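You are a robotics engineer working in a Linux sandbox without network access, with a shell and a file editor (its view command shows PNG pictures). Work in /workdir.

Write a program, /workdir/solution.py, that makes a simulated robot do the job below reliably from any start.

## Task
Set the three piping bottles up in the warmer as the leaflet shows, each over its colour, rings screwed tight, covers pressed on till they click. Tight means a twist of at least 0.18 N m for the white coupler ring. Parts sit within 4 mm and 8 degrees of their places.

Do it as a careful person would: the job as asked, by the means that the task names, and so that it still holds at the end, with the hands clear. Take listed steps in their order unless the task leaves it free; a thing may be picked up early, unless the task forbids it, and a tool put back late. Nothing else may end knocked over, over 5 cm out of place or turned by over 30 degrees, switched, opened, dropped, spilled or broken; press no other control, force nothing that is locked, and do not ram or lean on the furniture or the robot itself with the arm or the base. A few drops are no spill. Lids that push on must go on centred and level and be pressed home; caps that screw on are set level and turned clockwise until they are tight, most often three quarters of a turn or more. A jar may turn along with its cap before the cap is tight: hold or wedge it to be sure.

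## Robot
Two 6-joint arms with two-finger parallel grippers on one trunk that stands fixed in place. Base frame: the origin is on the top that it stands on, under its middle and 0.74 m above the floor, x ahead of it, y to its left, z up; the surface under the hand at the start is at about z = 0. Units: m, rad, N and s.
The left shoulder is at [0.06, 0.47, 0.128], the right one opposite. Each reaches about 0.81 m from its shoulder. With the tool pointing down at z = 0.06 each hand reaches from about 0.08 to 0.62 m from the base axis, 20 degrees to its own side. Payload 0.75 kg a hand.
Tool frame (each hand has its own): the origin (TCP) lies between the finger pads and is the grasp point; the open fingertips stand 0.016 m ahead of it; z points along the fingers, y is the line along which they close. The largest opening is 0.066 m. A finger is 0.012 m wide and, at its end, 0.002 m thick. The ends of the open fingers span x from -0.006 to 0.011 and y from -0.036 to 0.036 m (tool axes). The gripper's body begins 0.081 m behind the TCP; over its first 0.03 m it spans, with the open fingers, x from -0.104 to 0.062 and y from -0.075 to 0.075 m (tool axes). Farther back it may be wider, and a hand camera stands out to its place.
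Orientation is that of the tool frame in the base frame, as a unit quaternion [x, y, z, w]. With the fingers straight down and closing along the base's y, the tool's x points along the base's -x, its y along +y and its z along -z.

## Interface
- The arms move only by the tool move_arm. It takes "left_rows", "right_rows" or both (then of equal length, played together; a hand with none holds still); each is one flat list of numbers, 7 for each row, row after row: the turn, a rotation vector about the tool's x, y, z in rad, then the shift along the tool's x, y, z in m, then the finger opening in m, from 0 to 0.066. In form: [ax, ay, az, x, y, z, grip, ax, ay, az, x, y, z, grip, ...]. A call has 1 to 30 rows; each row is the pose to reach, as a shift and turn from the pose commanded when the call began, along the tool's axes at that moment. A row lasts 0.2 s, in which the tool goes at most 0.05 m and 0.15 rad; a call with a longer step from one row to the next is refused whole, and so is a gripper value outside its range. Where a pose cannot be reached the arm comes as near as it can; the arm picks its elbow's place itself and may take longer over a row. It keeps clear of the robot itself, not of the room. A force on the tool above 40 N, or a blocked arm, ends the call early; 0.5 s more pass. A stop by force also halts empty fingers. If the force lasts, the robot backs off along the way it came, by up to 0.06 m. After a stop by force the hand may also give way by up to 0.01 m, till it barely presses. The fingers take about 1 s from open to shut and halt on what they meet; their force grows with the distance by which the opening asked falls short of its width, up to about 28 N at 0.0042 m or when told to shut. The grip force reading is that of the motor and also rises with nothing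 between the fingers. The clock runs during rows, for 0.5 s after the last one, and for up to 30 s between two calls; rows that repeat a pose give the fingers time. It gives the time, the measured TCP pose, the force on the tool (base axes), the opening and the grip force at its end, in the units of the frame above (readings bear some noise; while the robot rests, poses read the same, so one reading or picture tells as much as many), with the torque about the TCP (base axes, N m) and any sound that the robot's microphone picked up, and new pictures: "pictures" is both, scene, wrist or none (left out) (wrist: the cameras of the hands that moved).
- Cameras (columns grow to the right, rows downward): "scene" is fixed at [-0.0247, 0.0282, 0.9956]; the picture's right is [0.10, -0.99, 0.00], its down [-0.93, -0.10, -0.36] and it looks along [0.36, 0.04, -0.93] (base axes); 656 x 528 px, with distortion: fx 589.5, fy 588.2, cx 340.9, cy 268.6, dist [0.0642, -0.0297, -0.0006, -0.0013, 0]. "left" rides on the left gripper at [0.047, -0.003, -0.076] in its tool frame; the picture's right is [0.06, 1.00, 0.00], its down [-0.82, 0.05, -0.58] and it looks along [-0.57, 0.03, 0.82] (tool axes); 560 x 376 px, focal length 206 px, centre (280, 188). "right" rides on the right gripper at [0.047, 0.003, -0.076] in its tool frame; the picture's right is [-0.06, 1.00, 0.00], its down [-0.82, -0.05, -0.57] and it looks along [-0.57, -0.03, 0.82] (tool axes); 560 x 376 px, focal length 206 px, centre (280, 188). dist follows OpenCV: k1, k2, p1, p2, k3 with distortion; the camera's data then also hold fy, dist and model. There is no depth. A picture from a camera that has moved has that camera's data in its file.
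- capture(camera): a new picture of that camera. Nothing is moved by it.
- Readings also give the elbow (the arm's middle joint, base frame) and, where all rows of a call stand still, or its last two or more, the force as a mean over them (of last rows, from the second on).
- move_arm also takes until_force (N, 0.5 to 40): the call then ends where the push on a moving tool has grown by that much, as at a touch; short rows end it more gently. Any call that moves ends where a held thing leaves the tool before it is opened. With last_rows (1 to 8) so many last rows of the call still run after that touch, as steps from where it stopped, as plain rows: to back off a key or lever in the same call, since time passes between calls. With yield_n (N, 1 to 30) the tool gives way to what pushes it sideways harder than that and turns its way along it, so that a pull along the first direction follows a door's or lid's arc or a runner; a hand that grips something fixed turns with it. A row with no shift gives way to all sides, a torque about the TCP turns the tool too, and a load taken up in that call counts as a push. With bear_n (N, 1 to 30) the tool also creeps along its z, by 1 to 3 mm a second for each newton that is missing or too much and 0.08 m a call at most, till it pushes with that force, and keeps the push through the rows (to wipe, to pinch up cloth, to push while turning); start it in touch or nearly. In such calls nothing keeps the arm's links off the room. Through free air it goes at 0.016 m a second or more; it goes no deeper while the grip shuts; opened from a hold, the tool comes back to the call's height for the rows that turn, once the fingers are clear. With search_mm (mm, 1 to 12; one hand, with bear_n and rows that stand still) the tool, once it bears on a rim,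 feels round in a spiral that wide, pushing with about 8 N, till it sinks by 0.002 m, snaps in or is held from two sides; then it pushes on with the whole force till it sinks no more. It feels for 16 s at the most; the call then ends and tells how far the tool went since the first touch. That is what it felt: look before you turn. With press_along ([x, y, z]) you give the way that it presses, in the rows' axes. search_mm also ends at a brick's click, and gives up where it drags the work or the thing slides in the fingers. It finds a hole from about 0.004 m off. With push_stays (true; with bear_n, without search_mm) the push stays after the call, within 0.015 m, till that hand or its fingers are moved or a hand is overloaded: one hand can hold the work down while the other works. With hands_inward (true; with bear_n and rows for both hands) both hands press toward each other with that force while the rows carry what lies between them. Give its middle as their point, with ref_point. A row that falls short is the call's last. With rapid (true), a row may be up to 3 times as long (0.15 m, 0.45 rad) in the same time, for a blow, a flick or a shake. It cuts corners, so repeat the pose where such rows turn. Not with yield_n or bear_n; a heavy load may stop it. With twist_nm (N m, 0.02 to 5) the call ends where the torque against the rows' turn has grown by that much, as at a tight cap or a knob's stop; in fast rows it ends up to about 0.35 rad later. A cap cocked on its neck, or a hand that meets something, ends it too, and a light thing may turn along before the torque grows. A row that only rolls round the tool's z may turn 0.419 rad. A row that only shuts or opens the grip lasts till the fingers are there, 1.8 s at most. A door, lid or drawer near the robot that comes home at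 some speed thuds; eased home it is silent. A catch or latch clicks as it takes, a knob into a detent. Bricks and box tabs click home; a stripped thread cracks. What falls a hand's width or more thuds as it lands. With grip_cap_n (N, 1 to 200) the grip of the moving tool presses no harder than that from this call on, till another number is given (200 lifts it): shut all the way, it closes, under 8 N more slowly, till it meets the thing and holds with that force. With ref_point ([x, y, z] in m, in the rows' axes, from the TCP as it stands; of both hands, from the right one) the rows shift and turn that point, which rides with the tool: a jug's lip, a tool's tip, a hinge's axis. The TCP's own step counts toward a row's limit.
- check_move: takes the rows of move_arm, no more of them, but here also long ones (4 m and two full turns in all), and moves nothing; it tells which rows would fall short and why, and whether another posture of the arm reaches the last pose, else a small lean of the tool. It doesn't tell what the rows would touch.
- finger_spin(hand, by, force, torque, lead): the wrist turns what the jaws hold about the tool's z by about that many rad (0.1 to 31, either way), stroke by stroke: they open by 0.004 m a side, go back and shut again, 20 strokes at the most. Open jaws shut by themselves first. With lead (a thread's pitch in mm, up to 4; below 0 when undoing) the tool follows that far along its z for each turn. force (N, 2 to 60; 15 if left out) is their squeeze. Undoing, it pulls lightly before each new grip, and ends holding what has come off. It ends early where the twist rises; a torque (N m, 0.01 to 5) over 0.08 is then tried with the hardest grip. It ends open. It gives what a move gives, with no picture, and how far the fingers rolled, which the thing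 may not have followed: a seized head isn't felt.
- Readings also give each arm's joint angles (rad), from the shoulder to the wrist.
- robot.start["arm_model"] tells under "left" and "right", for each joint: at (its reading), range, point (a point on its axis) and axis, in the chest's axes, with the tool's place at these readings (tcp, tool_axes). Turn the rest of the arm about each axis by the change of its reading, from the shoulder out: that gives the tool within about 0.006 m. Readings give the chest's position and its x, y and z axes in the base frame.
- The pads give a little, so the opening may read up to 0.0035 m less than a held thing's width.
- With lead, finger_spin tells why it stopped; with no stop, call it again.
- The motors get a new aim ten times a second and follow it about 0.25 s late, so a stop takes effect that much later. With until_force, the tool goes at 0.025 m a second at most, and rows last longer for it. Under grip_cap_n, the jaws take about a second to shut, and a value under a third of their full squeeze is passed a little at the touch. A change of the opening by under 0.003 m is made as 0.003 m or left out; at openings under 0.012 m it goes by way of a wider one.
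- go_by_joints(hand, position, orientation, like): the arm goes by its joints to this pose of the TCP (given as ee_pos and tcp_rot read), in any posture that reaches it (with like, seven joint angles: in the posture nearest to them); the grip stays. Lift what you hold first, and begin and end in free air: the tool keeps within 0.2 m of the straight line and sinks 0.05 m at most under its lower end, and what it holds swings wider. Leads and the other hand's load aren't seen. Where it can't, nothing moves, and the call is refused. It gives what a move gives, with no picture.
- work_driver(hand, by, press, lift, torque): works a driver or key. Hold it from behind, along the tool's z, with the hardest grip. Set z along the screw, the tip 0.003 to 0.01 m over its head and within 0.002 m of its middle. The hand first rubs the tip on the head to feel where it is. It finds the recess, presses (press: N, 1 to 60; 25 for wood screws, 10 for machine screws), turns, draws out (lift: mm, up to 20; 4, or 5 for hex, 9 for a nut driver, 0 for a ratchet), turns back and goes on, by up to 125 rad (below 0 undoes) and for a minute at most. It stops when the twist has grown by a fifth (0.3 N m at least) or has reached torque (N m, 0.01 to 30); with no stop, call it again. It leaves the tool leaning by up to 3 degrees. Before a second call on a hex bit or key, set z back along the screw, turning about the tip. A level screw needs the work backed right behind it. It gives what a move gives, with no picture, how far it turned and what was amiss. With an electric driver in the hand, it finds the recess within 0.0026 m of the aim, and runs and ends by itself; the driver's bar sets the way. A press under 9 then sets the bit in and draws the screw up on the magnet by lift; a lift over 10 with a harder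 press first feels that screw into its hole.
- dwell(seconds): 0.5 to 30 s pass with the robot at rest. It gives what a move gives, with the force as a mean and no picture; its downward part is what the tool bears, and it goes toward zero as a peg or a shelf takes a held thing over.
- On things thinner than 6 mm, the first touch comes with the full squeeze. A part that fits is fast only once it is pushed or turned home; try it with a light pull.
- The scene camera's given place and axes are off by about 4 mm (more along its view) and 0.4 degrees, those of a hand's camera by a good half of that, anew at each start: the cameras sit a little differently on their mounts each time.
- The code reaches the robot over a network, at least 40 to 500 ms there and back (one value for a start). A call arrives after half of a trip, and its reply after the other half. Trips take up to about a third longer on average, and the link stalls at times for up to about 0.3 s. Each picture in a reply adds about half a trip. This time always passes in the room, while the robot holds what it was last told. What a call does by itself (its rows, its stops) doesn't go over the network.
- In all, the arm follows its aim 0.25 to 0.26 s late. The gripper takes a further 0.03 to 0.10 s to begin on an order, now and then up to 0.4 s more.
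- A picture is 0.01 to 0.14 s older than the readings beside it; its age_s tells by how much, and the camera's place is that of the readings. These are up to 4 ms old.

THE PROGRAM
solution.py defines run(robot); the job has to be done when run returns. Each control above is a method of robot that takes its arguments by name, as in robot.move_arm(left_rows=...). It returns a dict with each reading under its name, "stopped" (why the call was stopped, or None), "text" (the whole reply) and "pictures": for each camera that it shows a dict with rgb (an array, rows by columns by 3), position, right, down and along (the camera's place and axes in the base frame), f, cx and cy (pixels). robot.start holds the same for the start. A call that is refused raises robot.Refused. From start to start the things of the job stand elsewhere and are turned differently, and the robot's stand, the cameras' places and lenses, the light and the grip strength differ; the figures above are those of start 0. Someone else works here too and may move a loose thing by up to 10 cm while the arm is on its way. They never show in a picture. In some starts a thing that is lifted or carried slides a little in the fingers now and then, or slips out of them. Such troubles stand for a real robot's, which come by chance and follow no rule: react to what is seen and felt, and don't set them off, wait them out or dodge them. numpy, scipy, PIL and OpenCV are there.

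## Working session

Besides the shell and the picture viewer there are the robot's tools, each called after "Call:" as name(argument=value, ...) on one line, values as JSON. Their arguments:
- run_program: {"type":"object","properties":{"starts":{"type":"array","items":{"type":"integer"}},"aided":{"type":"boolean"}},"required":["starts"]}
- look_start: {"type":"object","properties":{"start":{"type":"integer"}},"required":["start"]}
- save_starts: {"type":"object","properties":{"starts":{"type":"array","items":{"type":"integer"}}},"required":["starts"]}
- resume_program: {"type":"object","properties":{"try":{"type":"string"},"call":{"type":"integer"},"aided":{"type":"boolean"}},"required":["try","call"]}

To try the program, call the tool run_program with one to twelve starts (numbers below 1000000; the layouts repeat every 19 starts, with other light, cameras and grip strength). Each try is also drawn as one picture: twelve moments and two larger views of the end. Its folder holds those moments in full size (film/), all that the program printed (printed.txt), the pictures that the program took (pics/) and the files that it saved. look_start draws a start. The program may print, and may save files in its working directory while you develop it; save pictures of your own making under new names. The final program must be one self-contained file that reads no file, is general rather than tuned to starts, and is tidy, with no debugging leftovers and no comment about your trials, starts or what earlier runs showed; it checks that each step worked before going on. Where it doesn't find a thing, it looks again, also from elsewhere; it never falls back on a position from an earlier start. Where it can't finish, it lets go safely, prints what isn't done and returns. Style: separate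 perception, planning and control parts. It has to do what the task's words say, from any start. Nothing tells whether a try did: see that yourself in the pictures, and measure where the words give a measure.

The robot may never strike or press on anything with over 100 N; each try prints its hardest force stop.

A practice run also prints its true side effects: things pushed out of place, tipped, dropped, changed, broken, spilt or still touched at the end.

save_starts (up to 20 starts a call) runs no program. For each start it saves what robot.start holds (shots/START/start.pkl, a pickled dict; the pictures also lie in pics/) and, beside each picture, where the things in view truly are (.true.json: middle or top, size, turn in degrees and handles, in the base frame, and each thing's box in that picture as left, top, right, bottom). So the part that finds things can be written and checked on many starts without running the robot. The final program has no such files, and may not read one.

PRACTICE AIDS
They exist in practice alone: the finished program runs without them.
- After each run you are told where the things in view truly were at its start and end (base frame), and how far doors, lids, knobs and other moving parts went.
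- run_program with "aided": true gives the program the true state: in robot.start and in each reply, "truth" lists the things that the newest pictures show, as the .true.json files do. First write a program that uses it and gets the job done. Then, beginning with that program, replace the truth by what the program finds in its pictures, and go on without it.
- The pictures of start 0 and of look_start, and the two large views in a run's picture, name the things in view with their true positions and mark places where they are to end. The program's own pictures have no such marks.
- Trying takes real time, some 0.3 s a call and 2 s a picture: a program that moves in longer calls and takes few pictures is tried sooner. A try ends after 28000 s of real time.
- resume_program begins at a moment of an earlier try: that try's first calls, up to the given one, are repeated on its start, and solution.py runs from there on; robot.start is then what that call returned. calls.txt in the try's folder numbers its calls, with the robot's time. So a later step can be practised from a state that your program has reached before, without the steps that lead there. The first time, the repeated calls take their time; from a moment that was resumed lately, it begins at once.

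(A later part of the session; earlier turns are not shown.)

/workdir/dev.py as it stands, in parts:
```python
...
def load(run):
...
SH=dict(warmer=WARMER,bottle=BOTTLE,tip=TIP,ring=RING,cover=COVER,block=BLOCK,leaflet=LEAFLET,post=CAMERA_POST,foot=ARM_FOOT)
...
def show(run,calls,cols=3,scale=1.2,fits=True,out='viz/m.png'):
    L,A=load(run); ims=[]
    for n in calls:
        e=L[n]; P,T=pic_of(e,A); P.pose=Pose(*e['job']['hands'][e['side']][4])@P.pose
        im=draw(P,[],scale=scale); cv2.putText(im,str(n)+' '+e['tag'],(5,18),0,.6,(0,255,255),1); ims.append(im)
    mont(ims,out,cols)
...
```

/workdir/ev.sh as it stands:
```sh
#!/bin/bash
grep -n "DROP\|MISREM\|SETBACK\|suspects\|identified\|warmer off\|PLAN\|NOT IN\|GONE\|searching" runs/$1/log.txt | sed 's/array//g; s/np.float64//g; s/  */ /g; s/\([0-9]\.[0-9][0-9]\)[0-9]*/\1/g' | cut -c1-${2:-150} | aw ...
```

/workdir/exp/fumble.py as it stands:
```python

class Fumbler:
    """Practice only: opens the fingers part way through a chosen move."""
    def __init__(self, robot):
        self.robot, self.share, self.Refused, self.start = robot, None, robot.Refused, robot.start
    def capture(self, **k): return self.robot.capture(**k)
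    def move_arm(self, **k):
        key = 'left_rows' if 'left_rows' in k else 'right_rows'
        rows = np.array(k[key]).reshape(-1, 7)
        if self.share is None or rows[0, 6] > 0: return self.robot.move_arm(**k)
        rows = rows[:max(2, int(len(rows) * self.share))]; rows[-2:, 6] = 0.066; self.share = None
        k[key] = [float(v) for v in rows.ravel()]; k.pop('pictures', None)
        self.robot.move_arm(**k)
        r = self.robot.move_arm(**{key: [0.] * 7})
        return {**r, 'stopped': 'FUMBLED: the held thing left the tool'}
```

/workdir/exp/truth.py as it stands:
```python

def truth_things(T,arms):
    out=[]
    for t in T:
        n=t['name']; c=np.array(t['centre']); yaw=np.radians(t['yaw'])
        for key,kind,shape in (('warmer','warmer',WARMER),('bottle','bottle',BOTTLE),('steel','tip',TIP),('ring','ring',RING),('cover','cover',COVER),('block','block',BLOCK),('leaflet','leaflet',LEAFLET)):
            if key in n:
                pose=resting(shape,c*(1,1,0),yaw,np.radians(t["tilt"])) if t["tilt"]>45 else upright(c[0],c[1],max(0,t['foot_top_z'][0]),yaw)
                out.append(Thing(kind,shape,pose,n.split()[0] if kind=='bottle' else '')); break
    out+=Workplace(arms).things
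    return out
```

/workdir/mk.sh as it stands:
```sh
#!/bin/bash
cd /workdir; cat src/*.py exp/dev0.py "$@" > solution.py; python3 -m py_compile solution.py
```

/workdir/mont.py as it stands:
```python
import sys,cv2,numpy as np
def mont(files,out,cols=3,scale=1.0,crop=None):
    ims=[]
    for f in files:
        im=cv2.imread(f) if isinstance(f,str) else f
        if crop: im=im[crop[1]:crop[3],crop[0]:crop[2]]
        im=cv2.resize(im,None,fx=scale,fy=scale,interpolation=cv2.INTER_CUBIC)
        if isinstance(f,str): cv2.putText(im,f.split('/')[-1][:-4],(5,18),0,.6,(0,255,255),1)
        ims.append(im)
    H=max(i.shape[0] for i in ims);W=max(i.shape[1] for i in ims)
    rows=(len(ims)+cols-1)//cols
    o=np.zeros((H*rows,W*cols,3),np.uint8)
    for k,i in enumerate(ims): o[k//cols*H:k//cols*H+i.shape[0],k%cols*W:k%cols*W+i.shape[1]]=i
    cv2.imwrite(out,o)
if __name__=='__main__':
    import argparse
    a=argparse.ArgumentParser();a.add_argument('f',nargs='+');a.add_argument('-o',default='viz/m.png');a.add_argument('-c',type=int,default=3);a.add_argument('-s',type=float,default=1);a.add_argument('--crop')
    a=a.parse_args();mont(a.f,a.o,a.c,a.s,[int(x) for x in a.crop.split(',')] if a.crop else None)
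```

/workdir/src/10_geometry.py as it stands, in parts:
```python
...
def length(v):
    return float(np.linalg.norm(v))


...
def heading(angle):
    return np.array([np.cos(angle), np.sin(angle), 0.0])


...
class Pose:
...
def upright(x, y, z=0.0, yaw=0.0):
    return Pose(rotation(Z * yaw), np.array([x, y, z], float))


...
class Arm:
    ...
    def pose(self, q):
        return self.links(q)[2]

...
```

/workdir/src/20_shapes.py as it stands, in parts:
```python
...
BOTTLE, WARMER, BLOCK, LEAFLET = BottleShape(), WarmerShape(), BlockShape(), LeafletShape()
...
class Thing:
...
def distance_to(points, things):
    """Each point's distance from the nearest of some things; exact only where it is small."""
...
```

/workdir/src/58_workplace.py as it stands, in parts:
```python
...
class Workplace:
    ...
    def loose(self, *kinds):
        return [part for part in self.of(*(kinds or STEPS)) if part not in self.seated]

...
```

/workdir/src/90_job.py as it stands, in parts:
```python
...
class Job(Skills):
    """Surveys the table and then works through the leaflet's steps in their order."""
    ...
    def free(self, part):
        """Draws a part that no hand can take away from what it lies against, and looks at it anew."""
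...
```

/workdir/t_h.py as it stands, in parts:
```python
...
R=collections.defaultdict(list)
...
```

```bash
cd /workdir; cat t_h.py; cat > t_sl.py <<'EOF'
from dev import *
for f in sorted(glob.glob('runs/02[0134]*/log.pkl')):
    run=f.split('/')[1]; L,A=load(run); ref=None; out=[]
    for n in sorted(k for k in L if isinstance(k,int)):
        e=L[n]; s=e['side']; h=e['job']['hands'][s]
        if h[2] is None or h[2] is False: 
            if ref and ref[0]==s: ref=None
            continue
        kind=e['job']['things'][h[2]][0]; T=A[s].pose(e['q'])
        if ref is None: ref=[s,Pose(*h[3]),n,0]
        tr=[t for t in (e['rep'].get('truth') or []) if kind in t['name'].split()[-1]] if e['rep']['pictures'] else []
        P=T@ref[1]; c=P(Z*SH[kind].height/2)
        tr=[t for t in tr if length(t['centre']-c)<.03]
        if not tr or np.linalg.norm(e['rep'][s+'_contact_force'])>8 and 'lower' in e['tag']: continue
        t=min(tr,key=lambda t:length(t['centre']-c)); d=T.R.T@(t['centre']-c)*1e3; dt=t['tilt']-np.degrees(np.arccos(np.clip(P.R[2,2],-1,1)))
        if kind=='cover' and abs(abs(dt)-180)<20: continue
        if ref[3]==0: 
            ref[3]=1
            if abs(dt)>3 or length(d[[0,2]])>4.5: out.append('%d %s LIFT d%s t%.0f'%(n,kind,d.round().astype(int),dt))
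        elif ref[3]==1 and ('approach' in e['tag']):
            ref[3]=2
            if abs(dt)>3 or length(d[[0,2]])>4.5: out.append('%d %s CARRY d%s t%.0f'%(n,kind,d.round().astype(int),dt))
    print(run,'; '.join(out),flush=True)
EOF
python3 t_sl.py
```

```text
from dev import *
import collections
R=collections.defaultdict(list)
KEY=dict(tip='steel',ring='ring',cover='cover',bottle='bottle')
for f in sorted(sum((glob.glob(f'runs/{p}*/log.pkl') for p in sys.argv[1:]),[])):
    run=f.split('/')[1]; E=[r for r in records(run) if 'n' in r]; first=None; k=0
    A={s:Arm(pickle.load(open('shots/0/start.pkl','rb')),s) for s in SIDES}
    for e in E:
        h=e['job']['hands'][e['side']]
        if 'rise<pick_up' in e['tag']: first=h[3][0]; k=0; kind=e['job']['things'][h[2]][0]; usual=Thing(kind,SH[kind],Pose(*e['job']['things'][h[2]][2:4])).usual
        if 'lower' in e['tag'] and first is not None and h[3]:
            k+=1
            if k==2:
                T=A[e['side']].pose(e['q']); c=(T@Pose(*h[3]))(Z*SH[kind].height/2)
                t=[t for t in e['rep'].get('truth') or [] if KEY[kind] in t['name'] and length(np.array(t['centre'])-c)<.015]
                if t: R[kind,bool(usual)].append((int(np.degrees(np.arcsin(-T.R[2,0]))),round(float(np.degrees(length(np.cross(first[:,2],h[3][0][:,2])))),1),t[0]['tilt']))
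for k,v in R.items():
    v=np.array(v); print(k,len(v),'mean corr %.1f true tilt %.1f'%(v[:,1].mean(),v[:,2].mean()))
    for lo,hi in ((0,.7),(.7,1.5),(1.5,2.5),(2.5,90)):
        m=(v[:,1]>=lo)&(v[:,1]<hi)
        if m.any(): print('     corr',lo,hi,'n',m.sum(),'true',v[m,2].mean().round(1), v[m][:,[0,2]].astype(int).tolist() if lo>1 else '')
020_start76 
020_start77 53 bottle LIFT d[ 9 -1 -2] t-0; 54 bottle CARRY d[-5  0 -1] t1; 90 tip LIFT d[10 -1 -3] t-0; 91 tip CARRY d[ 5  3 -2] t0; 104 ring CARRY d[ 4 -8 -2] t0; 141 ring LIFT d[10  0 -5] t-0; 142 ring CARRY d[ 5  3 -4] t-0; 219 cover LIFT d[ 7  2 -3] t0; 220 cover CARRY d[-3  1 -5] t-0; 244 cover LIFT d[ 4 -7 -3] t-1; 245 cover CARRY d[-3 -4 -4] t-0; 269 cover CARRY d[ 4 -5 -2] t-4; 280 cover LIFT d[ 5 -5  0] t-0; 293 cover CARRY d[ 4 -1  5] t-0
020_start78 115 ring LIFT d[ 4  2 -6] t-0; 213 ring LIFT d[ 3  2 -4] t-0; 299 cover LIFT d[-3 -3 -4] t-0; 300 cover CARRY d[-2  2 -4] t0
020_start79 30 bottle LIFT d[-5 -1 -1] t-0; 42 bottle LIFT d[-5  0 -1] t-0; 43 bottle CARRY d[-5 -1 -2] t-0; 54 bottle LIFT d[-5 -4  0] t0; 55 bottle CARRY d[-5 -1  1] t0; 66 tip LIFT d[-2  2  4] t-1; 106 ring LIFT d[-4  3 -3] t-0; 107 ring CARRY d[-6  2 -2] t0; 283 cover LIFT d[-5 -3 -4] t0; 284 cover CARRY d[-5  2 -2] t-0
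020_start81 29 bottle LIFT d[ 5 -5 -1] t-0; 66 tip LIFT d[5 4 1] t-1; 79 tip LIFT d[ 5 -2  2] t-1; 92 tip LIFT d[ 6 -1  4] t1; 105 ring LIFT d[ 6  0 -1] t-0; 145 ring LIFT d[ 6  3 -2] t-0; 184 ring LIFT d[ 6  2 -2] t-0; 195 ring LIFT d[ 1 -7 -5] t-0; 196 ring CARRY d[ 5 -6 -5] t0; 262 cover LIFT d[ 5 -4 -2] t-0; 263 cover CARRY d[3 3 6] t0; 297 cover CARRY d[3 3 6] t1
020_start82 54 bottle CARRY d[ 4  0 -2] t-0
020_start84 299 cover LIFT d[-3  1 -4] t0
020_start85 
021_start80 263 cover CARRY d[2 1 3] t4; 291 cover LIFT d[-2  2 -5] t0
021_start83 77 tip LIFT d[ 1 -2  5] t-0; 261 cover LIFT d[-3 -1 -4] t-0
021_start86 95 tip LIFT d[-5  0  1] t-0
021_start87 95 tip LIFT d[-5  4  0] t-0; 187 ring LIFT d[-4  2 -2] t-0
021_start88 29 bottle LIFT d[ 5  3 -1] t-0; 30 bottle CARRY d[ 4  0 -2] t-0; 218 ring CARRY d[-3  0 -3] t-0; 229 ring CARRY d[ 4  3 -2] t-0; 288 cover LIFT d[-3  1  4] t1
021_start89 29 bottle LIFT d[  5 -10  -2] t-0; 30 bottle CARRY d[10 -4 -1] t-0; 55 bottle LIFT d[11  1 -4] t-0; 56 bottle CARRY d[ 9 -3 -4] t1; 67 bottle LIFT d[10  5  1] t-0; 68 bottle CARRY d[ 8 -5  1] t1; 92 tip LIFT d[-5  3  0] t-0
021_start90 29 bottle LIFT d[-5  2 -1] t-0; 45 bottle LIFT d[-5  1 -1] t-0; 46 bottle CARRY d[-5 -1  5] t-1; 145 ring LIFT d[-1 -3 -6] t-0; 232 cover CARRY d[-3 -3 -5] t-0
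021_start91 
021_start92 41 bottle LIFT d[-10   0   0] t-1; 42 bottle CARRY d[-9 -3  0] t0; 53 bottle LIFT d[-5  8  3] t-1; 54 bottle CARRY d[-5 -3  4] t0; 66 tip LIFT d[-7 -5  1] t-0; 78 tip LIFT d[-5 -5  3] t-0; 91 tip LIFT d[-8  3  3] t-0; 92 tip CARRY d[-7  4  3] t-0; 104 ring CARRY d[-8  4  1] t0; 148 ring LIFT d[-3 -8 -4] t-0; 149 ring CARRY d[8 2 0] t0; 186 ring LIFT d[-5  7  2] t-0; 187 ring CARRY d[-6  1  3] t-0; 244 cover CARRY d[-3  6 -6] t-0; 268 cover LIFT d[ 6  3 -3] t0; 269 cover CARRY d[ 2 -1  7] t0; 295 cover LIFT d[ 6 -7  3] t0
021_start93 41 bottle LIFT d[ 4 -3 -4] t0; 42 bottle CARRY d[ 4 -3 -3] t0
021_start94 29 bottle LIFT d[-8  3  4] t1; 41 bottle LIFT d[-7  5 -1] t-1; 53 bottle LIFT d[-7 -5  0] t-1; 54 bottle CARRY d[-2  8  4] t0; 67 tip CARRY d[-9  3 -2] t-0; 79 tip CARRY d[6 5 2] t0; 90 tip LIFT d[ 6 -6 -4] t-0; 107 ring CARRY d[-6  7 -1] t-0; 152 ring LIFT d[-4 -2 -3] t-0; 195 ring CARRY d[-5  6  1] t0; 235 cover LIFT d[-2 -4 -5] t-0; 253 cover LIFT d[-3  2  8] t0; 279 cover CARRY d[-3 -3  6] t-0; 309 cover CARRY d[ 5 -5 -2] t-0; 319 cover LIFT d[-5  6  3] t-0; 320 cover CARRY d[5 5 5] t0
023_start114 143 tip LIFT d[-4  2  2] t-0; 172 tip CARRY d[-5  2 -2] t-1; 437 cover CARRY d[ 4  1 -5] t-1
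023_start115 56 bottle CARRY d[-7  0  0] t1; 70 bottle LIFT d[ 6 -4 -2] t-0; 93 bottle LIFT d[ 5 -3  1] t-0; 94 bottle CARRY d[ 7 -1  1] t0; 139 tip LIFT d[ 8 -2 -3] t-0; 165 tip CARRY d[-4  3 -6] t-1; 243 ring LIFT d[10  1 -5] t-0; 244 ring CARRY d[ 5  4 -2] t-0; 300 ring LIFT d[ 5 -7  3] t-1; 301 ring CARRY d[ 5 -7  0] t-1; 317 ring CARRY d[-6 -5  0] t-0
023_start116 70 bottle LIFT d[ 4  2 -3] t1; 71 bottle CARRY d[ 4  3 -2] t0; 158 tip CARRY d[-4  1  2] t-0; 186 ring LIFT d[ 3  3 -6] t-0; 262 ring LIFT d[ 4  5 -3] t-0; 436 cover CARRY d[ 3 -1 -4] t0; 462 cover CARRY d[-2  3 -2] t-4
023_start117 32 bottle LIFT d[-6  0 -1] t-0; 69 bottle LIFT d[-6  0 -1] t0; 70 bottle CARRY d[-5 -1  0] t-0; 100 tip LIFT d[-5  3 -1] t-0
023_start118 139 tip LIFT d[4 1 3] t-0
023_start119 69 bottle LIFT d[ 7  1 -1] t-0; 85 bottle LIFT d[-4 -3 -3] t-1; 86 bottle CARRY d[-3 -2  5] t0; 114 tip LIFT d[6 4 0] t-0; 139 tip LIFT d[ 6 -1  3] t-0; 169 tip LIFT d[ 5 -1  3] t-0
023_start120 
023_start121 146 tip LIFT d[3 0 5] t-0; 147 tip CARRY d[3 2 4] t-0; 205 tip CARRY d[-5  2 -1] t-0; 346 ring LIFT d[ 7 -3 -2] t-0; 370 ring LIFT d[ 7  2 -3] t-0
024_start122 
024_start123 
024_start124 
024_start125 137 tip LIFT d[-5  0  1] t-0
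024_start126 32 bottle LIFT d[ 4  3 -2] t-0; 83 bottle LIFT d[6 1 0] t-0; 275 ring CARRY d[ 4  1 -2] t0; 328 ring LIFT d[ 5 -1  1] t0; 341 ring CARRY d[ 0 -4  6] t-0; 405 cover LIFT d[-3  2  5] t0; 479 cover LIFT d[ 5  0 -1] t-0
024_start127 32 bottle LIFT d[  6 -10  -1] t-0; 33 bottle CARRY d[11 -4  0] t0; 48 bottle LIFT d[10  5 -1] t-0; 69 bottle LIFT d[13  1 -4] t-0; 70 bottle CARRY d[11 -3 -4] t0; 85 bottle CARRY d[-6  5 -5] t2; 121 tip LIFT d[-5  4  1] t-0; 144 tip CARRY d[-4 10  3] t0; 242 ring LIFT d[-3 -9 -4] t-0; 243 ring CARRY d[12 -1  0] t0; 365 ring LIFT d[-3  6 -3] t-1; 482 cover LIFT d[-8  3  5] t1; 483 cover CARRY d[5 4 9] t1; 539 cover LIFT d[ 9 -6  2] t-0; 540 cover CARRY d[8 0 2] t-0; 552 cover LIFT d[ 8  0 -5] t-0
024_start128 
024_start129 
```

```bash
cd /workdir; cp -r src old/src_025; cat > exp/dragtest.py <<'EOF'

_plan_drag = plan_drag
def plan_drag(arms, part, things):
    """Practice only: pretends a low wall beside the part."""
    if distance_to(part.pose(part.shape.hull), things).min() > 0.02:
        d = heading(JOB[0].rng.uniform(0, 7))
        for r in np.arange(0.02, 0.15, 0.002):
            wall = Thing("block", BLOCK, upright(*(part.centre + d * r)[:2], 0, np.arctan2(d[1], d[0]) + np.pi / 2))
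            if distance_to(part.pose(part.shape.hull), [wall]).min() > 0.002: break
        things = things + [wall]
    return _plan_drag(arms, part, things)

_retrieve = Job.retrieve
def retrieve(self, kind, colour):
    _retrieve(self, kind, colour)
    if kind != "bottle": self.free([p for p in self.workplace.loose(kind)][-1])
Job.retrieve = retrieve
EOF
./mk.sh exp/fumble.py exp/trouble.py exp/dragtest.py
```

```text
(no output)
```

Call:
run_program(starts=[130,131,132,133,134,135,136,137], aided=true)

```text
start 130: the program ran to its end; ended at 1120 s after 516 calls; force stops 0; side effects: none; picture: runs/025_start130/film.png
truly, at the start (base frame, m): melt warmer middle [0.402, 0.008, 0.023], turned 1.0 degrees; orange piping bottle middle [0.218, 0.226, 0.046], turned -108.0 degrees; steel piping tip middle [0.354, -0.344, 0.021], turned -175.0 degrees; green piping bottle middle [0.334, 0.348, 0.046], turned 155.0 degrees; steel piping tip middle [0.438, 0.177, 0.021], turned 105.0 degrees; purple piping bottle middle [0.335, 0.204, 0.046], turned -170.0 degrees; steel piping tip middle [0.35, -0.123, 0.021], turned -164.0 degrees; white coupler ring middle [0.273, 0.101, 0.008], turned -104.0 degrees; black tip cover middle [0.357, 0.085, 0.01], turned 115.0 degrees; white coupler ring middle [0.197, -0.359, 0.008], turned -83.0 degrees; black tip cover middle [0.292, -0.252, 0.01], turned -106.0 degrees; white coupler ring middle [0.189, 0.018, 0.008], turned -159.0 degrees; black tip cover middle [0.21, -0.127, 0.01], turned 2.0 degrees; nozzle block middle [0.41, -0.16, 0.007], turned -90.0 degrees; leaflet middle [0.659, 0.016, 0.133], turned -87.0 degrees
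truly, at the end (base frame, m): melt warmer middle [0.402, 0.008, 0.023], turned 1.0 degrees; orange piping bottle middle [0.327, 0.007, 0.06], turned -90.0 degrees; steel piping tip middle [0.327, 0.006, 0.119], turned 81.0 degrees; green piping bottle middle [0.403, 0.008, 0.06], turned -179.0 degrees; steel piping tip middle [0.478, 0.008, 0.119], turned 114.0 degrees; purple piping bottle middle [0.478, 0.008, 0.06], turned -89.0 degrees; steel piping tip middle [0.403, 0.009, 0.119], turned -87.0 degrees; white coupler ring middle [0.478, 0.008, 0.102], turned -87.0 degrees; black tip cover middle [0.327, 0.006, 0.132], turned -163.0 degrees; white coupler ring middle [0.327, 0.007, 0.102], turned 55.0 degrees; black tip cover middle [0.478, 0.008, 0.132], turned -90.0 degrees; white coupler ring middle [0.403, 0.008, 0.102], turned -142.0 degrees; black tip cover middle [0.403, 0.009, 0.132], turned -142.0 degrees
Setback: the left arm was stopped: FUMBLED: the held thing left the tool
Setback: the right arm was stopped: FUMBLED: the held thing left the tool
Setback: the warmer has left its place
Setback: the ring has slipped out over its place
Setback: the right arm was stopped: FUMBLED: the held thing left the tool
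All three bottles are set up.

start 131: the program ran to its end; ended at 1453 s after 608 calls; force stops 0; side effects: none; picture: runs/025_start131/film.png
truly, at the start (base frame, m): melt warmer middle [0.316, 0.194, 0.023], turned 169.0 degrees; orange piping bottle middle [0.178, 0.364, 0.046], turned -24.0 degrees; steel piping tip middle [0.356, -0.051, 0.021], turned -115.0 degrees; green piping bottle middle [0.305, 0.007, 0.046], turned 74.0 degrees; steel piping tip middle [0.14, -0.026, 0.021], turned -141.0 degrees; purple piping bottle middle [0.249, 0.336, 0.046], turned -33.0 degrees; steel piping tip middle [0.233, -0.273, 0.021], turned 99.0 degrees; white coupler ring middle [0.434, -0.023, 0.008], turned -88.0 degrees; black tip cover middle [0.138, -0.294, 0.01], turned -175.0 degrees; white coupler ring middle [0.191, -0.197, 0.008], turned 155.0 degrees; black tip cover middle [0.205, -0.349, 0.01], turned 34.0 degrees; white coupler ring middle [0.339, -0.136, 0.008], turned 173.0 degrees; black tip cover middle [0.282, -0.381, 0.01], turned 111.0 degrees; nozzle block middle [0.41, -0.26, 0.007], turned -90.0 degrees; leaflet middle [0.669, 0.1, 0.133], turned -77.0 degrees
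truly, at the end (base frame, m): melt warmer middle [0.316, 0.193, 0.023], turned 169.0 degrees; orange piping bottle middle [0.39, 0.179, 0.06], turned -12.0 degrees; steel piping tip middle [0.316, 0.193, 0.119], turned -102.0 degrees; green piping bottle middle [0.316, 0.193, 0.06], turned 167.0 degrees; steel piping tip middle [0.242, 0.207, 0.119], turned 86.0 degrees; purple piping bottle middle [0.242, 0.207, 0.06], turned -11.0 degrees; steel piping tip middle [0.39, 0.179, 0.119], turned 158.0 degrees; white coupler ring middle [0.316, 0.193, 0.102], turned -87.0 degrees; black tip cover middle [0.242, 0.207, 0.132], turned -129.0 degrees; white coupler ring middle [0.39, 0.179, 0.102], turned 90.0 degrees; black tip cover middle [0.39, 0.179, 0.132], turned -119.0 degrees; white coupler ring middle [0.242, 0.207, 0.102], turned 161.0 degrees; black tip cover middle [0.316, 0.193, 0.132], turned -86.0 degrees
Setback: the warmer has left its place
Setback: the left arm was stopped: FUMBLED: the held thing left the tool
Setback: the fingers did not get around the orange bottle
Setback: the left arm was stopped: FUMBLED: the held thing left the tool
Setback: a tip was not found
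Setback: the tip is no longer where it was
Setback: the left arm was stopped: FUMBLED: the held thing left the tool
Setback: the right arm was stopped: FUMBLED: the held thing left the tool
All three bottles are set up.

start 132: the program ran to its end; ended at 1271 s after 568 calls; force stops 0; side effects: none; picture: runs/025_start132/film.png
truly, at the start (base frame, m): melt warmer middle [0.325, 0.047, 0.023], turned -86.0 degrees; orange piping bottle middle [0.203, -0.018, 0.046], turned -144.0 degrees; steel piping tip middle [0.425, -0.06, 0.021], turned 16.0 degrees; green piping bottle middle [0.265, 0.294, 0.046], turned -35.0 degrees; steel piping tip middle [0.204, -0.287, 0.021], turned 119.0 degrees; purple piping bottle middle [0.304, 0.389, 0.046], turned 107.0 degrees; steel piping tip middle [0.091, -0.281, 0.021], turned -130.0 degrees; white coupler ring middle [0.173, 0.047, 0.008], turned 84.0 degrees; black tip cover middle [0.444, -0.414, 0.01], turned 24.0 degrees; white coupler ring middle [0.475, 0.046, 0.008], turned -133.0 degrees; black tip cover middle [0.219, -0.124, 0.01], turned 72.0 degrees; white coupler ring middle [0.477, -0.342, 0.008], turned -155.0 degrees; black tip cover middle [0.262, -0.311, 0.01], turned -75.0 degrees; nozzle block middle [0.41, -0.26, 0.007], turned -90.0 degrees; leaflet middle [0.671, 0.016, 0.133], turned -89.0 degrees
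truly, at the end (base frame, m): melt warmer middle [0.325, 0.047, 0.023], turned -86.0 degrees; orange piping bottle middle [0.32, 0.122, 0.06], turned -179.0 degrees; green piping bottle middle [0.325, 0.046, 0.06], turned -87.0 degrees; purple piping bottle middle [0.33, -0.028, 0.06], turned 2.0 degrees; steel piping tip middle [0.325, 0.046, 0.119], turned -29.0 degrees; white coupler ring middle [0.32, 0.122, 0.102], turned 86.0 degrees; black tip cover middle [0.32, 0.122, 0.132], turned -128.0 degrees; white coupler ring middle [0.325, 0.046, 0.102], turned 54.0 degrees; black tip cover middle [0.325, 0.046, 0.132], turned -150.0 degrees; white coupler ring middle [0.33, -0.028, 0.102], turned -123.0 degrees; black tip cover middle [0.331, -0.027, 0.132], turned -26.0 degrees
Setback: the left arm was stopped: FUMBLED: the held thing left the tool
Setback: the left arm was stopped: stopped in row 5 (left hand): the held thing left the tool; the commanded pose is now the measured one
Setback: the fingers did not take the purple bottle
Setback: the right arm was stopped: FUMBLED: the held thing left the tool
Setback: the warmer has left its place
Setback: the ring has slipped out over its place
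Setback: the right arm was stopped: FUMBLED: the held thing left the tool
All three bottles are set up.

start 133: the program ran to its end; ended at 1613 s after 659 calls; force stops 0; side effects: none; picture: runs/025_start133/film.png
truly, at the start (base frame, m): melt warmer middle [0.434, 0.107, 0.023], turned -104.0 degrees; orange piping bottle middle [0.215, 0.224, 0.046], turned -150.0 degrees; steel piping tip middle [0.234, 0.095, 0.021], turned 18.0 degrees; green piping bottle middle [0.316, 0.331, 0.046], turned -113.0 degrees; steel piping tip middle [0.332, 0.15, 0.021], turned 105.0 degrees; purple piping bottle middle [0.422, 0.425, 0.046], turned 165.0 degrees; steel piping tip middle [0.439, -0.136, 0.021], turned 95.0 degrees; white coupler ring middle [0.314, 0.018, 0.008], turned -108.0 degrees; black tip cover middle [0.142, 0.153, 0.01], turned -17.0 degrees; white coupler ring middle [0.388, -0.27, 0.008], turned 155.0 degrees; black tip cover middle [0.268, -0.194, 0.01], turned -67.0 degrees; white coupler ring middle [0.128, -0.001, 0.008], turned -109.0 degrees; black tip cover middle [0.083, -0.109, 0.01], turned -78.0 degrees; nozzle block middle [0.36, -0.11, 0.007], turned -90.0 degrees; leaflet middle [0.638, 0.18, 0.133], turned -96.0 degrees
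truly, at the end (base frame, m): melt warmer middle [0.434, 0.107, 0.023], turned -104.0 degrees; orange piping bottle middle [0.453, 0.179, 0.06], turned -107.0 degrees; steel piping tip middle [0.453, 0.18, 0.119], turned 8.0 degrees; green piping bottle middle [0.434, 0.106, 0.06], turned 164.0 degrees; steel piping tip middle [0.434, 0.106, 0.119], turned 101.0 degrees; purple piping bottle middle [0.416, 0.033, 0.06], turned 166.0 degrees; steel piping tip middle [0.416, 0.033, 0.119], turned 108.0 degrees; white coupler ring middle [0.453, 0.179, 0.102], turned -90.0 degrees; black tip cover middle [0.416, 0.033, 0.132], turned 151.0 degrees; white coupler ring middle [0.416, 0.033, 0.102], turned 160.0 degrees; black tip cover middle [0.434, 0.106, 0.132], turned 96.0 degrees; white coupler ring middle [0.434, 0.106, 0.102], turned -122.0 degrees; black tip cover middle [0.453, 0.18, 0.132], turned 81.0 degrees
Setback: the left arm was stopped: FUMBLED: the held thing left the tool
Setback: the left arm was stopped: FUMBLED: the held thing left the tool
Setback: the left arm was stopped: FUMBLED: the held thing left the tool
Setback: a ring was not found
Setback: the warmer has left its place
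Setback: the warmer is not to be seen where it was
Setback: the right arm was stopped: FUMBLED: the held thing left the tool
All three bottles are set up.

start 134: the program ran to its end; ended at 1261 s after 364 calls; force stops 0; side effects: none; picture: runs/025_start134/film.png
truly, at the start (base frame, m): melt warmer middle [0.339, 0.139, 0.023], turned -137.0 degrees; orange piping bottle middle [0.287, 0.364, 0.046], turned 109.0 degrees; steel piping tip middle [0.328, -0.078, 0.021], turned 69.0 degrees; green piping bottle middle [0.527, 0.315, 0.046], turned 63.0 degrees; steel piping tip middle [0.184, 0.03, 0.021], turned 151.0 degrees; purple piping bottle middle [0.135, 0.161, 0.046], turned 125.0 degrees; steel piping tip middle [0.478, -0.235, 0.021], turned 107.0 degrees; white coupler ring middle [0.242, -0.043, 0.008], turned -56.0 degrees; black tip cover middle [0.147, -0.064, 0.01], turned -48.0 degrees; white coupler ring middle [0.282, -0.179, 0.008], turned 64.0 degrees; black tip cover middle [0.467, -0.157, 0.01], turned 162.0 degrees; white coupler ring middle [0.408, -0.344, 0.008], turned 168.0 degrees; black tip cover middle [0.275, -0.25, 0.01], turned -142.0 degrees; nozzle block middle [0.41, -0.16, 0.007], turned -90.0 degrees; leaflet middle [0.626, -0.006, 0.133], turned -93.0 degrees
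truly, at the end (base frame, m): melt warmer middle [0.339, 0.139, 0.023], turned -137.0 degrees; orange piping bottle middle [0.394, 0.19, 0.06], turned 133.0 degrees; steel piping tip middle [0.328, -0.078, 0.021], turned 69.0 degrees; green piping bottle middle [0.34, 0.139, 0.06], turned -47.0 degrees; steel piping tip middle [0.184, 0.03, 0.021], turned 151.0 degrees; purple piping bottle middle [0.137, 0.102, 0.026], turned 171.0 degrees; steel piping tip middle [0.478, -0.235, 0.021], turned 107.0 degrees; white coupler ring middle [0.242, -0.043, 0.008], turned -56.0 degrees; black tip cover middle [0.147, -0.064, 0.01], turned -48.0 degrees; white coupler ring middle [0.282, -0.179, 0.008], turned 64.0 degrees; black tip cover middle [0.467, -0.157, 0.01], turned 162.0 degrees; white coupler ring middle [0.408, -0.344, 0.008], turned 168.0 degrees; black tip cover middle [0.275, -0.25, 0.01], turned -142.0 degrees
Setback: the left arm was stopped: FUMBLED: the held thing left the tool
Setback: a bottle was not found
Setback: a bottle was not found
Setback: a bottle was not found
Setback: a bottle was not found
Setback: a bottle was not found
Setback: the purple bottle is no longer where it was
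Setback: a bottle was not found
Setback: a bottle was not found
Setback: a bottle was not found
Setback: a bottle was not found
Setback: a bottle was not found
Setback: a bottle was not found
Setback: a bottle was not found
Setback: a bottle was not found
Setback: a bottle was not found
Setback: a bottle was not found
Setback: a bottle was not found
Setback: a bottle was not found
Setback: a bottle was not found
Setback: a bottle was not found
Setback: a bottle was not found
Not done: the tip at the orange place is not set; the ring at the orange place is not set; the cover at the orange place is not set; the tip at the green place is not set; the ring at the green place is not set; the cover at the green place is not set; the bottle at the purple place is not set; the tip at the purple place is not set; the ring at the purple place is not set; the cover at the purple place is not set

start 135: the program ran to its end; ended at 1528 s after 686 calls; force stops 0; side effects: none; picture: runs/025_start135/film.png
truly, at the start (base frame, m): melt warmer middle [0.234, 0.254, 0.023], turned 97.0 degrees; orange piping bottle middle [0.449, 0.151, 0.046], turned -159.0 degrees; green piping bottle middle [0.344, 0.16, 0.046], turned -164.0 degrees; steel piping tip middle [0.217, 0.063, 0.021], turned 43.0 degrees; purple piping bottle middle [0.075, 0.176, 0.046], turned 111.0 degrees; steel piping tip middle [0.201, -0.08, 0.021], turned -113.0 degrees; white coupler ring middle [0.493, -0.257, 0.008], turned -41.0 degrees; black tip cover middle [0.309, -0.002, 0.01], turned 58.0 degrees; white coupler ring middle [0.215, -0.245, 0.008], turned -100.0 degrees; black tip cover middle [0.206, -0.359, 0.01], turned -46.0 degrees; white coupler ring middle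 [0.111, -0.078, 0.008], turned -97.0 degrees; black tip cover middle [0.142, 0.012, 0.01], turned -42.0 degrees; nozzle block middle [0.36, -0.21, 0.007], turned -90.0 degrees; leaflet middle [0.625, 0.136, 0.133], turned -83.0 degrees
truly, at the end (base frame, m): melt warmer middle [0.234, 0.254, 0.023], turned 97.0 degrees; orange piping bottle middle [0.244, 0.18, 0.06], turned -174.0 degrees; steel piping tip middle [0.243, 0.18, 0.119], turned -116.0 degrees; green piping bottle middle [0.234, 0.254, 0.06], turned -176.0 degrees; purple piping bottle middle [0.226, 0.328, 0.06], turned 94.0 degrees; steel piping tip middle [0.234, 0.254, 0.119], turned 33.0 degrees; white coupler ring middle [0.234, 0.254, 0.102], turned -2.0 degrees; black tip cover middle [0.226, 0.328, 0.132], turned 2.0 degrees; white coupler ring middle [0.244, 0.18, 0.102], turned 8.0 degrees; black tip cover middle [0.234, 0.254, 0.132], turned 62.0 degrees; white coupler ring middle [0.226, 0.328, 0.102], turned -96.0 degrees; black tip cover middle [0.243, 0.18, 0.132], turned 71.0 degrees
Setback: the left arm was stopped: FUMBLED: the held thing left the tool
Setback: the left arm was stopped: FUMBLED: the held thing left the tool
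Setback: the warmer has left its place
Setback: the right arm was stopped: FUMBLED: the held thing left the tool
Setback: the cover is no longer where it was
Setback: the fingers did not get around the cover
Setback: the fingers did not get around the cover
Setback: the fingers did not get around the cover
Setback: the fingers did not get around the cover
Setback: the fingers did not get around the cover
Setback: the fingers did not get around the cover
Setback: the right arm was stopped: FUMBLED: the held thing left the tool
All three bottles are set up.

start 136: the program ran to its end; ended at 566 s after 193 calls; force stops 0; side effects: none; picture: runs/025_start136/film.png
truly, at the start (base frame, m): melt warmer middle [0.262, 0.115, 0.023], turned 162.0 degrees; orange piping bottle middle [0.358, 0.26, 0.046], turned 154.0 degrees; steel piping tip middle [0.288, -0.315, 0.021], turned -35.0 degrees; green piping bottle middle [0.342, -0.04, 0.046], turned -38.0 degrees; steel piping tip middle [0.516, -0.148, 0.021], turned -45.0 degrees; purple piping bottle middle [0.485, 0.087, 0.046], turned 91.0 degrees; steel piping tip middle [0.403, -0.081, 0.021], turned -6.0 degrees; white coupler ring middle [0.295, -0.246, 0.008], turned -116.0 degrees; black tip cover middle [0.222, -0.152, 0.01], turned -112.0 degrees; white coupler ring middle [0.219, -0.056, 0.008], turned -157.0 degrees; black tip cover middle [0.443, -0.01, 0.01], turned 172.0 degrees; white coupler ring middle [0.076, -0.079, 0.008], turned 68.0 degrees; black tip cover middle [0.32, -0.178, 0.01], turned 32.0 degrees; nozzle block middle [0.41, -0.21, 0.007], turned -90.0 degrees; leaflet middle [0.646, 0.14, 0.133], turned -98.0 degrees
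truly, at the end (base frame, m): melt warmer middle [0.262, 0.115, 0.023], turned 162.0 degrees; orange piping bottle middle [0.332, 0.333, 0.026], turned -162.0 degrees; steel piping tip middle [0.288, -0.315, 0.021], turned -35.0 degrees; green piping bottle middle [0.261, 0.116, 0.06], turned -18.0 degrees; steel piping tip middle [0.516, -0.148, 0.021], turned -45.0 degrees; purple piping bottle middle [0.19, 0.138, 0.06], turned 73.0 degrees; steel piping tip middle [0.403, -0.081, 0.021], turned -6.0 degrees; white coupler ring middle [0.295, -0.246, 0.008], turned -116.0 degrees; black tip cover middle [0.222, -0.152, 0.01], turned -112.0 degrees; white coupler ring middle [0.219, -0.056, 0.008], turned -157.0 degrees; black tip cover middle [0.443, -0.01, 0.01], turned 172.0 degrees; white coupler ring middle [0.076, -0.079, 0.008], turned 68.0 degrees; black tip cover middle [0.32, -0.178, 0.01], turned 32.0 degrees
Setback: the left arm was stopped: FUMBLED: the held thing left the tool
Setback: the warmer has left its place
Setback: the orange bottle is no longer where it was
Setback: the orange bottle is no longer where it was
Setback: the orange bottle is no longer where it was
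Setback: the orange bottle was lost from sight
Setback: the orange bottle is no longer where it was
Setback: the orange bottle is no longer where it was
Setback: the orange bottle was lost from sight
Setback: the orange bottle is no longer where it was
Setback: the orange bottle is no longer where it was
Not done: the bottle at the orange place is not set; the tip at the orange place is not set; the ring at the orange place is not set; the cover at the orange place is not set; the tip at the green place is not set; the ring at the green place is not set; the cover at the green place is not set; the tip at the purple place is not set; the ring at the purple place is not set; the cover at the purple place is not set

start 137: the program ran to its end; ended at 1204 s after 507 calls; force stops 0; side effects: none; picture: runs/025_start137/film.png
truly, at the start (base frame, m): melt warmer middle [0.253, 0.228, 0.023], turned 178.0 degrees; orange piping bottle middle [0.506, 0.353, 0.046], turned -11.0 degrees; steel piping tip middle [0.235, 0.065, 0.021], turned -152.0 degrees; green piping bottle middle [0.263, 0.369, 0.046], turned 117.0 degrees; steel piping tip middle [0.31, 0.081, 0.021], turned 82.0 degrees; purple piping bottle middle [0.27, -0.016, 0.046], turned 44.0 degrees; steel piping tip middle [0.228, -0.145, 0.021], turned -150.0 degrees; white coupler ring middle [0.47, 0.112, 0.008], turned -61.0 degrees; black tip cover middle [0.47, -0.176, 0.01], turned -7.0 degrees; white coupler ring middle [0.37, -0.026, 0.008], turned 117.0 degrees; black tip cover middle [0.163, -0.276, 0.01], turned 100.0 degrees; white coupler ring middle [0.089, -0.04, 0.008], turned 17.0 degrees; black tip cover middle [0.173, 0.018, 0.01], turned 16.0 degrees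; nozzle block middle [0.36, -0.16, 0.007], turned -90.0 degrees; leaflet middle [0.653, 0.176, 0.133], turned -90.0 degrees
truly, at the end (base frame, m): melt warmer middle [0.253, 0.228, 0.023], turned 178.0 degrees; orange piping bottle middle [0.328, 0.224, 0.06], turned 85.0 degrees; steel piping tip middle [0.328, 0.224, 0.119], turned -140.0 degrees; green piping bottle middle [0.254, 0.229, 0.06], turned 88.0 degrees; steel piping tip middle [0.254, 0.229, 0.119], turned 98.0 degrees; purple piping bottle middle [0.178, 0.231, 0.06], turned 85.0 degrees; steel piping tip middle [0.178, 0.231, 0.119], turned -150.0 degrees; white coupler ring middle [0.254, 0.229, 0.102], turned -43.0 degrees; black tip cover middle [0.178, 0.231, 0.132], turned -74.0 degrees; white coupler ring middle [0.178, 0.231, 0.102], turned 104.0 degrees; black tip cover middle [0.328, 0.224, 0.132], turned -82.0 degrees; white coupler ring middle [0.328, 0.224, 0.102], turned -47.0 degrees; black tip cover middle [0.254, 0.229, 0.132], turned -124.0 degrees
Setback: the left arm was stopped: FUMBLED: the held thing left the tool
Setback: the left arm was stopped: FUMBLED: the held thing left the tool
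Setback: the left arm was stopped: FUMBLED: the held thing left the tool
Setback: the right arm was stopped: FUMBLED: the held thing left the tool
Setback: the warmer has left its place
All three bottles are set up.
```

```bash
cd /workdir; ./ev.sh 025_start136 130 | tail -32; ./ev.sh 025_start134 130 | sed -n 3,24p; grep -h "PLAN drag" runs/025*/log.txt | wc -l
```

```text
208:SETBACK the orange bottle is no longer where it was
218: suspects bottle (([328., 320., 0.]), 3.3) (([333., 294., 0.]), 0.88)
222: identified ('orange bottle', ([325.3, 329.1, 20.1]), (89.68)) 0.53
223:PLAN orange bottle [325.3 329.1 20.1] left slot None cost 3.2 lean -35
225: searching; score was 0.49
226:SETBACK the orange bottle is no longer where it was
234: suspects bottle (([321., 316., 0.]), 3.18) (([321., 363., 0.]), 0.43)
238: identified ('orange bottle', ([324.7, 330.1, 20.3]), (89.77)) 0.51
239:PLAN orange bottle [324.7 330.1 20.3] left slot None cost 3.1 lean 55
246:SETBACK the orange bottle was lost from sight
248:PLAN orange bottle [327.5 329.8 20.6] left slot None cost 3.3 lean 35
250: searching; score was 0.43
251:SETBACK the orange bottle is no longer where it was
261: suspects bottle (([329., 324., 0.]), 3.74)
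265: identified ('orange bottle', ([325.6, 330.1, 20.9]), (89.66)) 0.56
266:PLAN orange bottle [325.6 330.1 20.9] left slot None cost 3.8 lean -0
268: searching; score was 0.44
269:SETBACK the orange bottle is no longer where it was
277: suspects bottle (([323., 323., 0.]), 3.08) (([333., 291., 0.]), 0.75)
281: identified ('orange bottle', ([325.3, 329.4, 20.4]), (89.47)) 0.5
282:PLAN orange bottle [325.3 329.4 20.4] left slot None cost 3.8 lean 54
292:SETBACK the orange bottle was lost from sight
294:PLAN orange bottle [327.4 330.4 19.2] left slot None cost 4.0 lean 0
296: searching; score was 0.46
297:SETBACK the orange bottle is no longer where it was
307: suspects bottle (([328., 318., 0.]), 3.45)
311: identified ('orange bottle', ([324.3, 330.1, 20.2]), (90.11)) 0.54
312:PLAN orange bottle [324.3 330.1 20.2] left slot None cost 3.9 lean -35
314: searching; score was 0.46
315:SETBACK the orange bottle is no longer where it was
323: suspects bottle (([320., 318., 0.]), 3.09) (([339., 294., 0.]), 0.82)
327: identified ('orange bottle', ([324.5, 331.5, 19.5]), (89.79)) 0.54
62:SETBACK the left arm was stopped: FUMBLED: the held thing left the tool
74: suspects bottle (([148., 113., 0.]), 4.24)
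78: identified None 0.48
79:SETBACK a bottle was not found
89: suspects bottle (([145., 119., 0.]), 1.49) (([165., 84., 0.]), 1.11)
93: identified None 0.48
98:SETBACK a bottle was not found
106: suspects bottle (([143., 117., 0.]), 0.45)
110: identified None 0.48
111:SETBACK a bottle was not found
121: suspects bottle (([146., 116., 0.]), 0.28)
125: identified None 0.48
126:SETBACK a bottle was not found
134: suspects bottle (([148., 113., 0.]), 0.11)
138: identified None 0.48
139:SETBACK a bottle was not found
149: suspects bottle (([162., 87., 0.]), 0.08) (([145., 120., 0.]), 0.04)
153: identified ('purple bottle', ([144.1, 102.6, 20.2]), (89.82)) 0.48
154:PLAN orange bottle [289.3 369.9 45.1] left slot 0 cost 0.1 lean 1
196:PLAN green bottle [529.9 322.2 44.7] left slot 1 cost 0.3 lean -0
240:PLAN purple bottle [144.1 102.6 20.2] left slot None cost 2.7 lean 12
242: searching; score was 0.48
17
```

```bash
cd /workdir; grep -n "look_from<inspect" runs/025_start136/log.txt | head -4 | cut -c1-170;  grep -n "look_from<inspect" runs/025_start134/log.txt | head -4 | cut -c1-170; grep -o "bottle \[[^]]* 26\] y[-0-9.]* t[0-9]*" runs/025_start13[46]/log.txt | sort | uniq -c; ./ev.sh 025_start135 130 | tail -36
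```

```text
74:45 go<look_from<inspect l t=152 [293.4 419.8 125.7] F [3.6, 1.9, -0.6] Tz -0.12 gap 0.066   
75:46 go<look_from<inspect l t=154 [352.1 299.8 165.6] F [-3.9, 2.4, -2.5] Tz 0.03 gap 0.066   
76:47 go<look_from<inspect l t=156 [226.9 294.3 127.6] F [0.3, -4.5, 0.0] Tz 0.11 gap 0.066   
201:98 go<look_from<inspect l t=274 [355.  304.9 162.3] F [-1.7, 1.4, 0.2] Tz -0.04 gap 0.0642   
75:45 go<look_from<inspect l t=177 [216.8 189.7 116.6] F [0.2, 0.5, 1.6] Tz -0.11 gap 0.0658   
76:46 go<look_from<inspect l t=180 [149.   73.7 169.2] F [-0.8, 6.2, -1.7] Tz 0.01 gap 0.0658   
77:47 go<look_from<inspect l t=184 [ 78.2 187.8 128.1] F [-0.6, 0.8, 2.4] Tz 0.17 gap 0.0658   
90:57 go<look_from<inspect l t=220 [212.4 194.4 117.7] F [-0.5, 0.3, 3.3] Tz -0.1 gap 0.0658   
      1 runs/025_start134/log.txt:bottle [137 102  26] y171.0 t90
     12 runs/025_start136/log.txt:bottle [332 333  26] y-162.0 t90
752:PLAN ring [ 471.3 -122.1 7.7] right slot None cost 0.9 lean -0
779:PLAN ring [246. 33. 8.] left slot 1 cost 0.0 lean 0
915:PLAN cover [ 202.2 -362.7 9.3] right slot 0 cost 1.8 lean -35
918: searching; score was 0.01
919:SETBACK the cover is no longer where it was
930: suspects cover (([ 120., -351., 0.]), 1.08) (([265., 223., 46.]), 0.87) (([272., 145., 46.]), 0.64) (([255., 300., 46.]), 0.6
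934: identified ('cover', ([ 120.7, -355.5, 7.5]), (90.05)) 0.88
935:PLAN drag cover [ 120.7 -355.5 7.5] right [20. 34.6 0. ]
956: identified ('cover', ([ 139. , -323.6, 8. ]), (90.04)) 0.88
957:PLAN cover [ 139. -323.6 8. ] right slot 0 cost 1.8 lean -35
979:SETBACK the fingers did not get around the cover
983:PLAN cover [ 137.3 -320.2 6.2] right slot 0 cost 2.2 lean 35
1005:SETBACK the fingers did not get around the cover
1009:PLAN cover [305.8 -4.3 9.8] right slot None cost 2.2 lean 0
1035:PLAN cover [267. -9. 9.8] left slot 2 cost 1.3 lean 35
1040:PLAN cover [266.2 -5.4 8.4] left slot 2 cost 1.3 lean 45
1108:PLAN cover [ 137.4 -320.1 9. ] right slot 0 cost 1.8 lean -35
1131:SETBACK the fingers did not get around the cover
1137:PLAN cover [ 137.4 -320. 6.4] right slot 0 cost 2.2 lean 35
1159:SETBACK the fingers did not get around the cover
1165:PLAN cover [ 137.8 -320.2 9.4] right slot 0 cost 2.4 lean -35
1187:SETBACK the fingers did not get around the cover
1193:PLAN cover [ 137.4 -320.1 6.4] right slot 0 cost 2.9 lean 35
1215:SETBACK the fingers did not get around the cover
1221:PLAN cover [ 137.3 -320.1 9.3] right slot None cost 3.0 lean -0
1246:PLAN cover [183. -51. 9.8] left slot 1 cost 1.3 lean 35
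1313:PLAN cover [138.5 10.7 9.5] left slot None cost 2.3 lean -12
1317:PLAN cover [140. 9.4 6.3] right slot 0 cost 1.5 lean 35
1335:DROP cover
1337:SETBACK the right arm was stopped: FUMBLED: the held thing left the tool
1354: suspects cover (([159., 46., 0.]), 1.61) (([264., 222., 46.]), 0.66) (([255., 300., 46.]), 0.6) (([267., 258., 46.]), 0.56) 
1358: identified ('cover', ([161.7, 51.9, 13.7]), (179.63)) 0.95
1359:PLAN drag cover [161.7 51.9 13.7] right [ 0. 40. 0.]
1385: identified ('cover', ([162.1, 89.9, 11.9]), (179.96)) 0.95
1386:PLAN cover [162.1 89.9 11.9] left slot None cost 4.6 lean -35
1409:PLAN cover [267. -9. 9.8] left slot 0 cost 1.3 lean 45
```

```bash
cd /workdir; sed -n 957,1006p runs/025_start135/log.txt | cut -c1-175; python3 -c "
from dev import *
show('025_start136',[45,46,47],out='viz/m.png')"
```

```text
PLAN cover [ 139.  -323.6    8. ] right slot 0 cost 1.8 lean -35
445 go<approach<take r t=1048 [ 150.8 -329.4   70.8] F [1.1, -0.8, 2.7] Tz 0.1 gap 0.04   | cover [ 143 -318   10] y-119.0 t90
   fit recognised cover 0.83 n=0 [-1.7  3.7 -2.2] [-156.9   88.2    0.2]
   ends [0.82, 0.69]
   fit cover 0.82 n=96 [-0.1  0.  -0.9] [-0.  -0.1 -0. ]
   miss [-28.9   2.1  50.1]
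446 descend<close_in<take r t=1050 [ 144.1 -325.4   36.4] F [0.7, 0.2, 2.6] Tz 0.1 gap 0.04   | cover [ 143 -318   10] y-119.0 t90
   fit cover 0.84 n=97 [ 0.6 -0.8  2.1] [-0.  -0.  -0.1]
   miss [-15.4   1.2  16.5]
447 descend<close_in<take r t=1051 [ 144.  -325.1   34.5] F [-0.8, -0.1, 1.4] Tz 0.09 gap 0.04   | cover [ 143 -318   10] y-119.0 t90
   fit cover 0.83 n=97 [0.4 0.1 1.6] [-0. -0. -0.]
   miss [-14.5   1.1  14.3]
448 descend<close_in<take r t=1053 [ 148.5 -324.7   31.4] F [-1.1, -0.7, 1.5] Tz 0.11 gap 0.04   | cover [ 143 -318   10] y-119.0 t90
   fit cover 0.83 n=104 [0.3 0.2 0.7] [-0.  -0.   0.1]
   miss [-9.5 -1.3 13.8]
449 descend<close_in<take r t=1054 [ 148.8 -324.9   31.4] F [2.3, 0.9, -1.7] Tz -0.04 gap 0.04   | cover [ 143 -318   10] y-119.0 t90
   fit cover 0.79 n=103 [0.2 0.1 0.6] [-0.  -0.  -0.2]
   miss [-9.2 -1.2 13.9]
450 descend<close_in<take r t=1055 [ 148.4 -326.4   31.8] F [1.1, 0.9, -1.6] Tz 0.0 gap 0.04   | cover [ 143 -318   10] y-119.0 t90
   fit cover 0.81 n=108 [-0.7 -0.3 -0.2] [ 0.   0.1 -0. ]
   miss [-8.9 -0.  14.6]
451 descend<close_in<take r t=1056 [ 147.7 -325.8   32.5] F [3.4, 1.0, -2.7] Tz -0.08 gap 0.04   | cover [ 143 -318   10] y-119.0 t90
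SETBACK the fingers did not get around the cover
452 grip<clear_hands<recover r t=1057 [ 146.7 -326.2   39.1] F [0.1, 0.5, -3.0] Tz -0.1 gap 0.04   
453 grip<clear_hands<recover r t=1058 [ 147.1 -326.4   39.6] F [1.3, 0.5, -2.5] Tz 0.01 gap 0.056   
454 glide<rise<clear_hands r t=1060 [ 146.9 -326.9  177.1] F [0.5, 0.2, -3.5] Tz -0.06 gap 0.056   
PLAN cover [ 137.3 -320.2    6.2] right slot 0 cost 2.2 lean 35
455 go<approach<take r t=1069 [ 141.7 -322.2   78. ] F [0.3, -0.1, 3.0] Tz 0.1 gap 0.04   | cover [ 143 -318   10] y-119.0 t90
   fit recognised cover 0.86 n=0 [-0.2 -0.   1.6] [-0.1 -0.1  0.4]
   ends [0.86, 0.61]
   fit cover 0.87 n=125 [-0.  0. -0.] [-0.1 -0.1 -0. ]
   miss [34.9  0.4 46.8]
456 descend<close_in<take r t=1071 [ 143.5 -323.8   43.5] F [1.0, -0.2, 2.9] Tz 0.14 gap 0.04   | cover [ 143 -318   10] y-119.0 t90
   fit cover 0.80 n=119 [0.2 0.3 1. ] [-0.  -0.1  0. ]
   miss [12.8 -0.2 18.9]
457 descend<close_in<take r t=1072 [ 143.6 -323.8   34.9] F [1.5, 0.4, 3.1] Tz 0.08 gap 0.04   | cover [ 143 -318   10] y-119.0 t90
   fit cover 0.80 n=116 [-0.2 -0.2  0.1] [-0.1 -0.1  0. ]
   miss [ 7.8 -0.1 11.7]
458 descend<close_in<take r t=1073 [ 143.1 -323.6   34.3] F [0.6, -0.8, 2.6] Tz 0.07 gap 0.04   | cover [ 143 -318   10] y-119.0 t90
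   fit cover 0.80 n=118 [0.1 0.3 0.3] [-0.1 -0.1 -0.2]
   miss [ 7.7 -0.3 10.8]
459 descend<close_in<take r t=1074 [ 142.6 -323.7   33.7] F [0.7, 0.0, 2.4] Tz 0.1 gap 0.04   | cover [ 143 -318   10] y-119.0 t90
   fit cover 0.76 n=112 [-0.4  0.  -0.2] [-0. -0.  0.]
   miss [ 7.7 -0.5 10.1]
460 descend<close_in<take r t=1075 [ 142.6 -323.7   33.7] F [1.6, -0.2, -0.9] Tz 0.04 gap 0.04   | cover [ 143 -318   10] y-119.0 t90
   fit cover 0.77 n=111 [-0.2  0.2 -0.2] [-0. -0. -0.]
   miss [ 7.6 -0.6 10.1]
461 descend<close_in<take r t=1076 [ 141.7 -323.5   33.5] F [1.9, -0.3, -0.6] Tz 0.06 gap 0.04   | cover [ 143 -318   10] y-119.0 t90
SETBACK the fingers did not get around the cover
462 grip<clear_hands<recover r t=1077 [ 140.5 -324.8   37.8] F [-0.8, 0.5, -3.5] Tz -0.08 gap 0.04   
```

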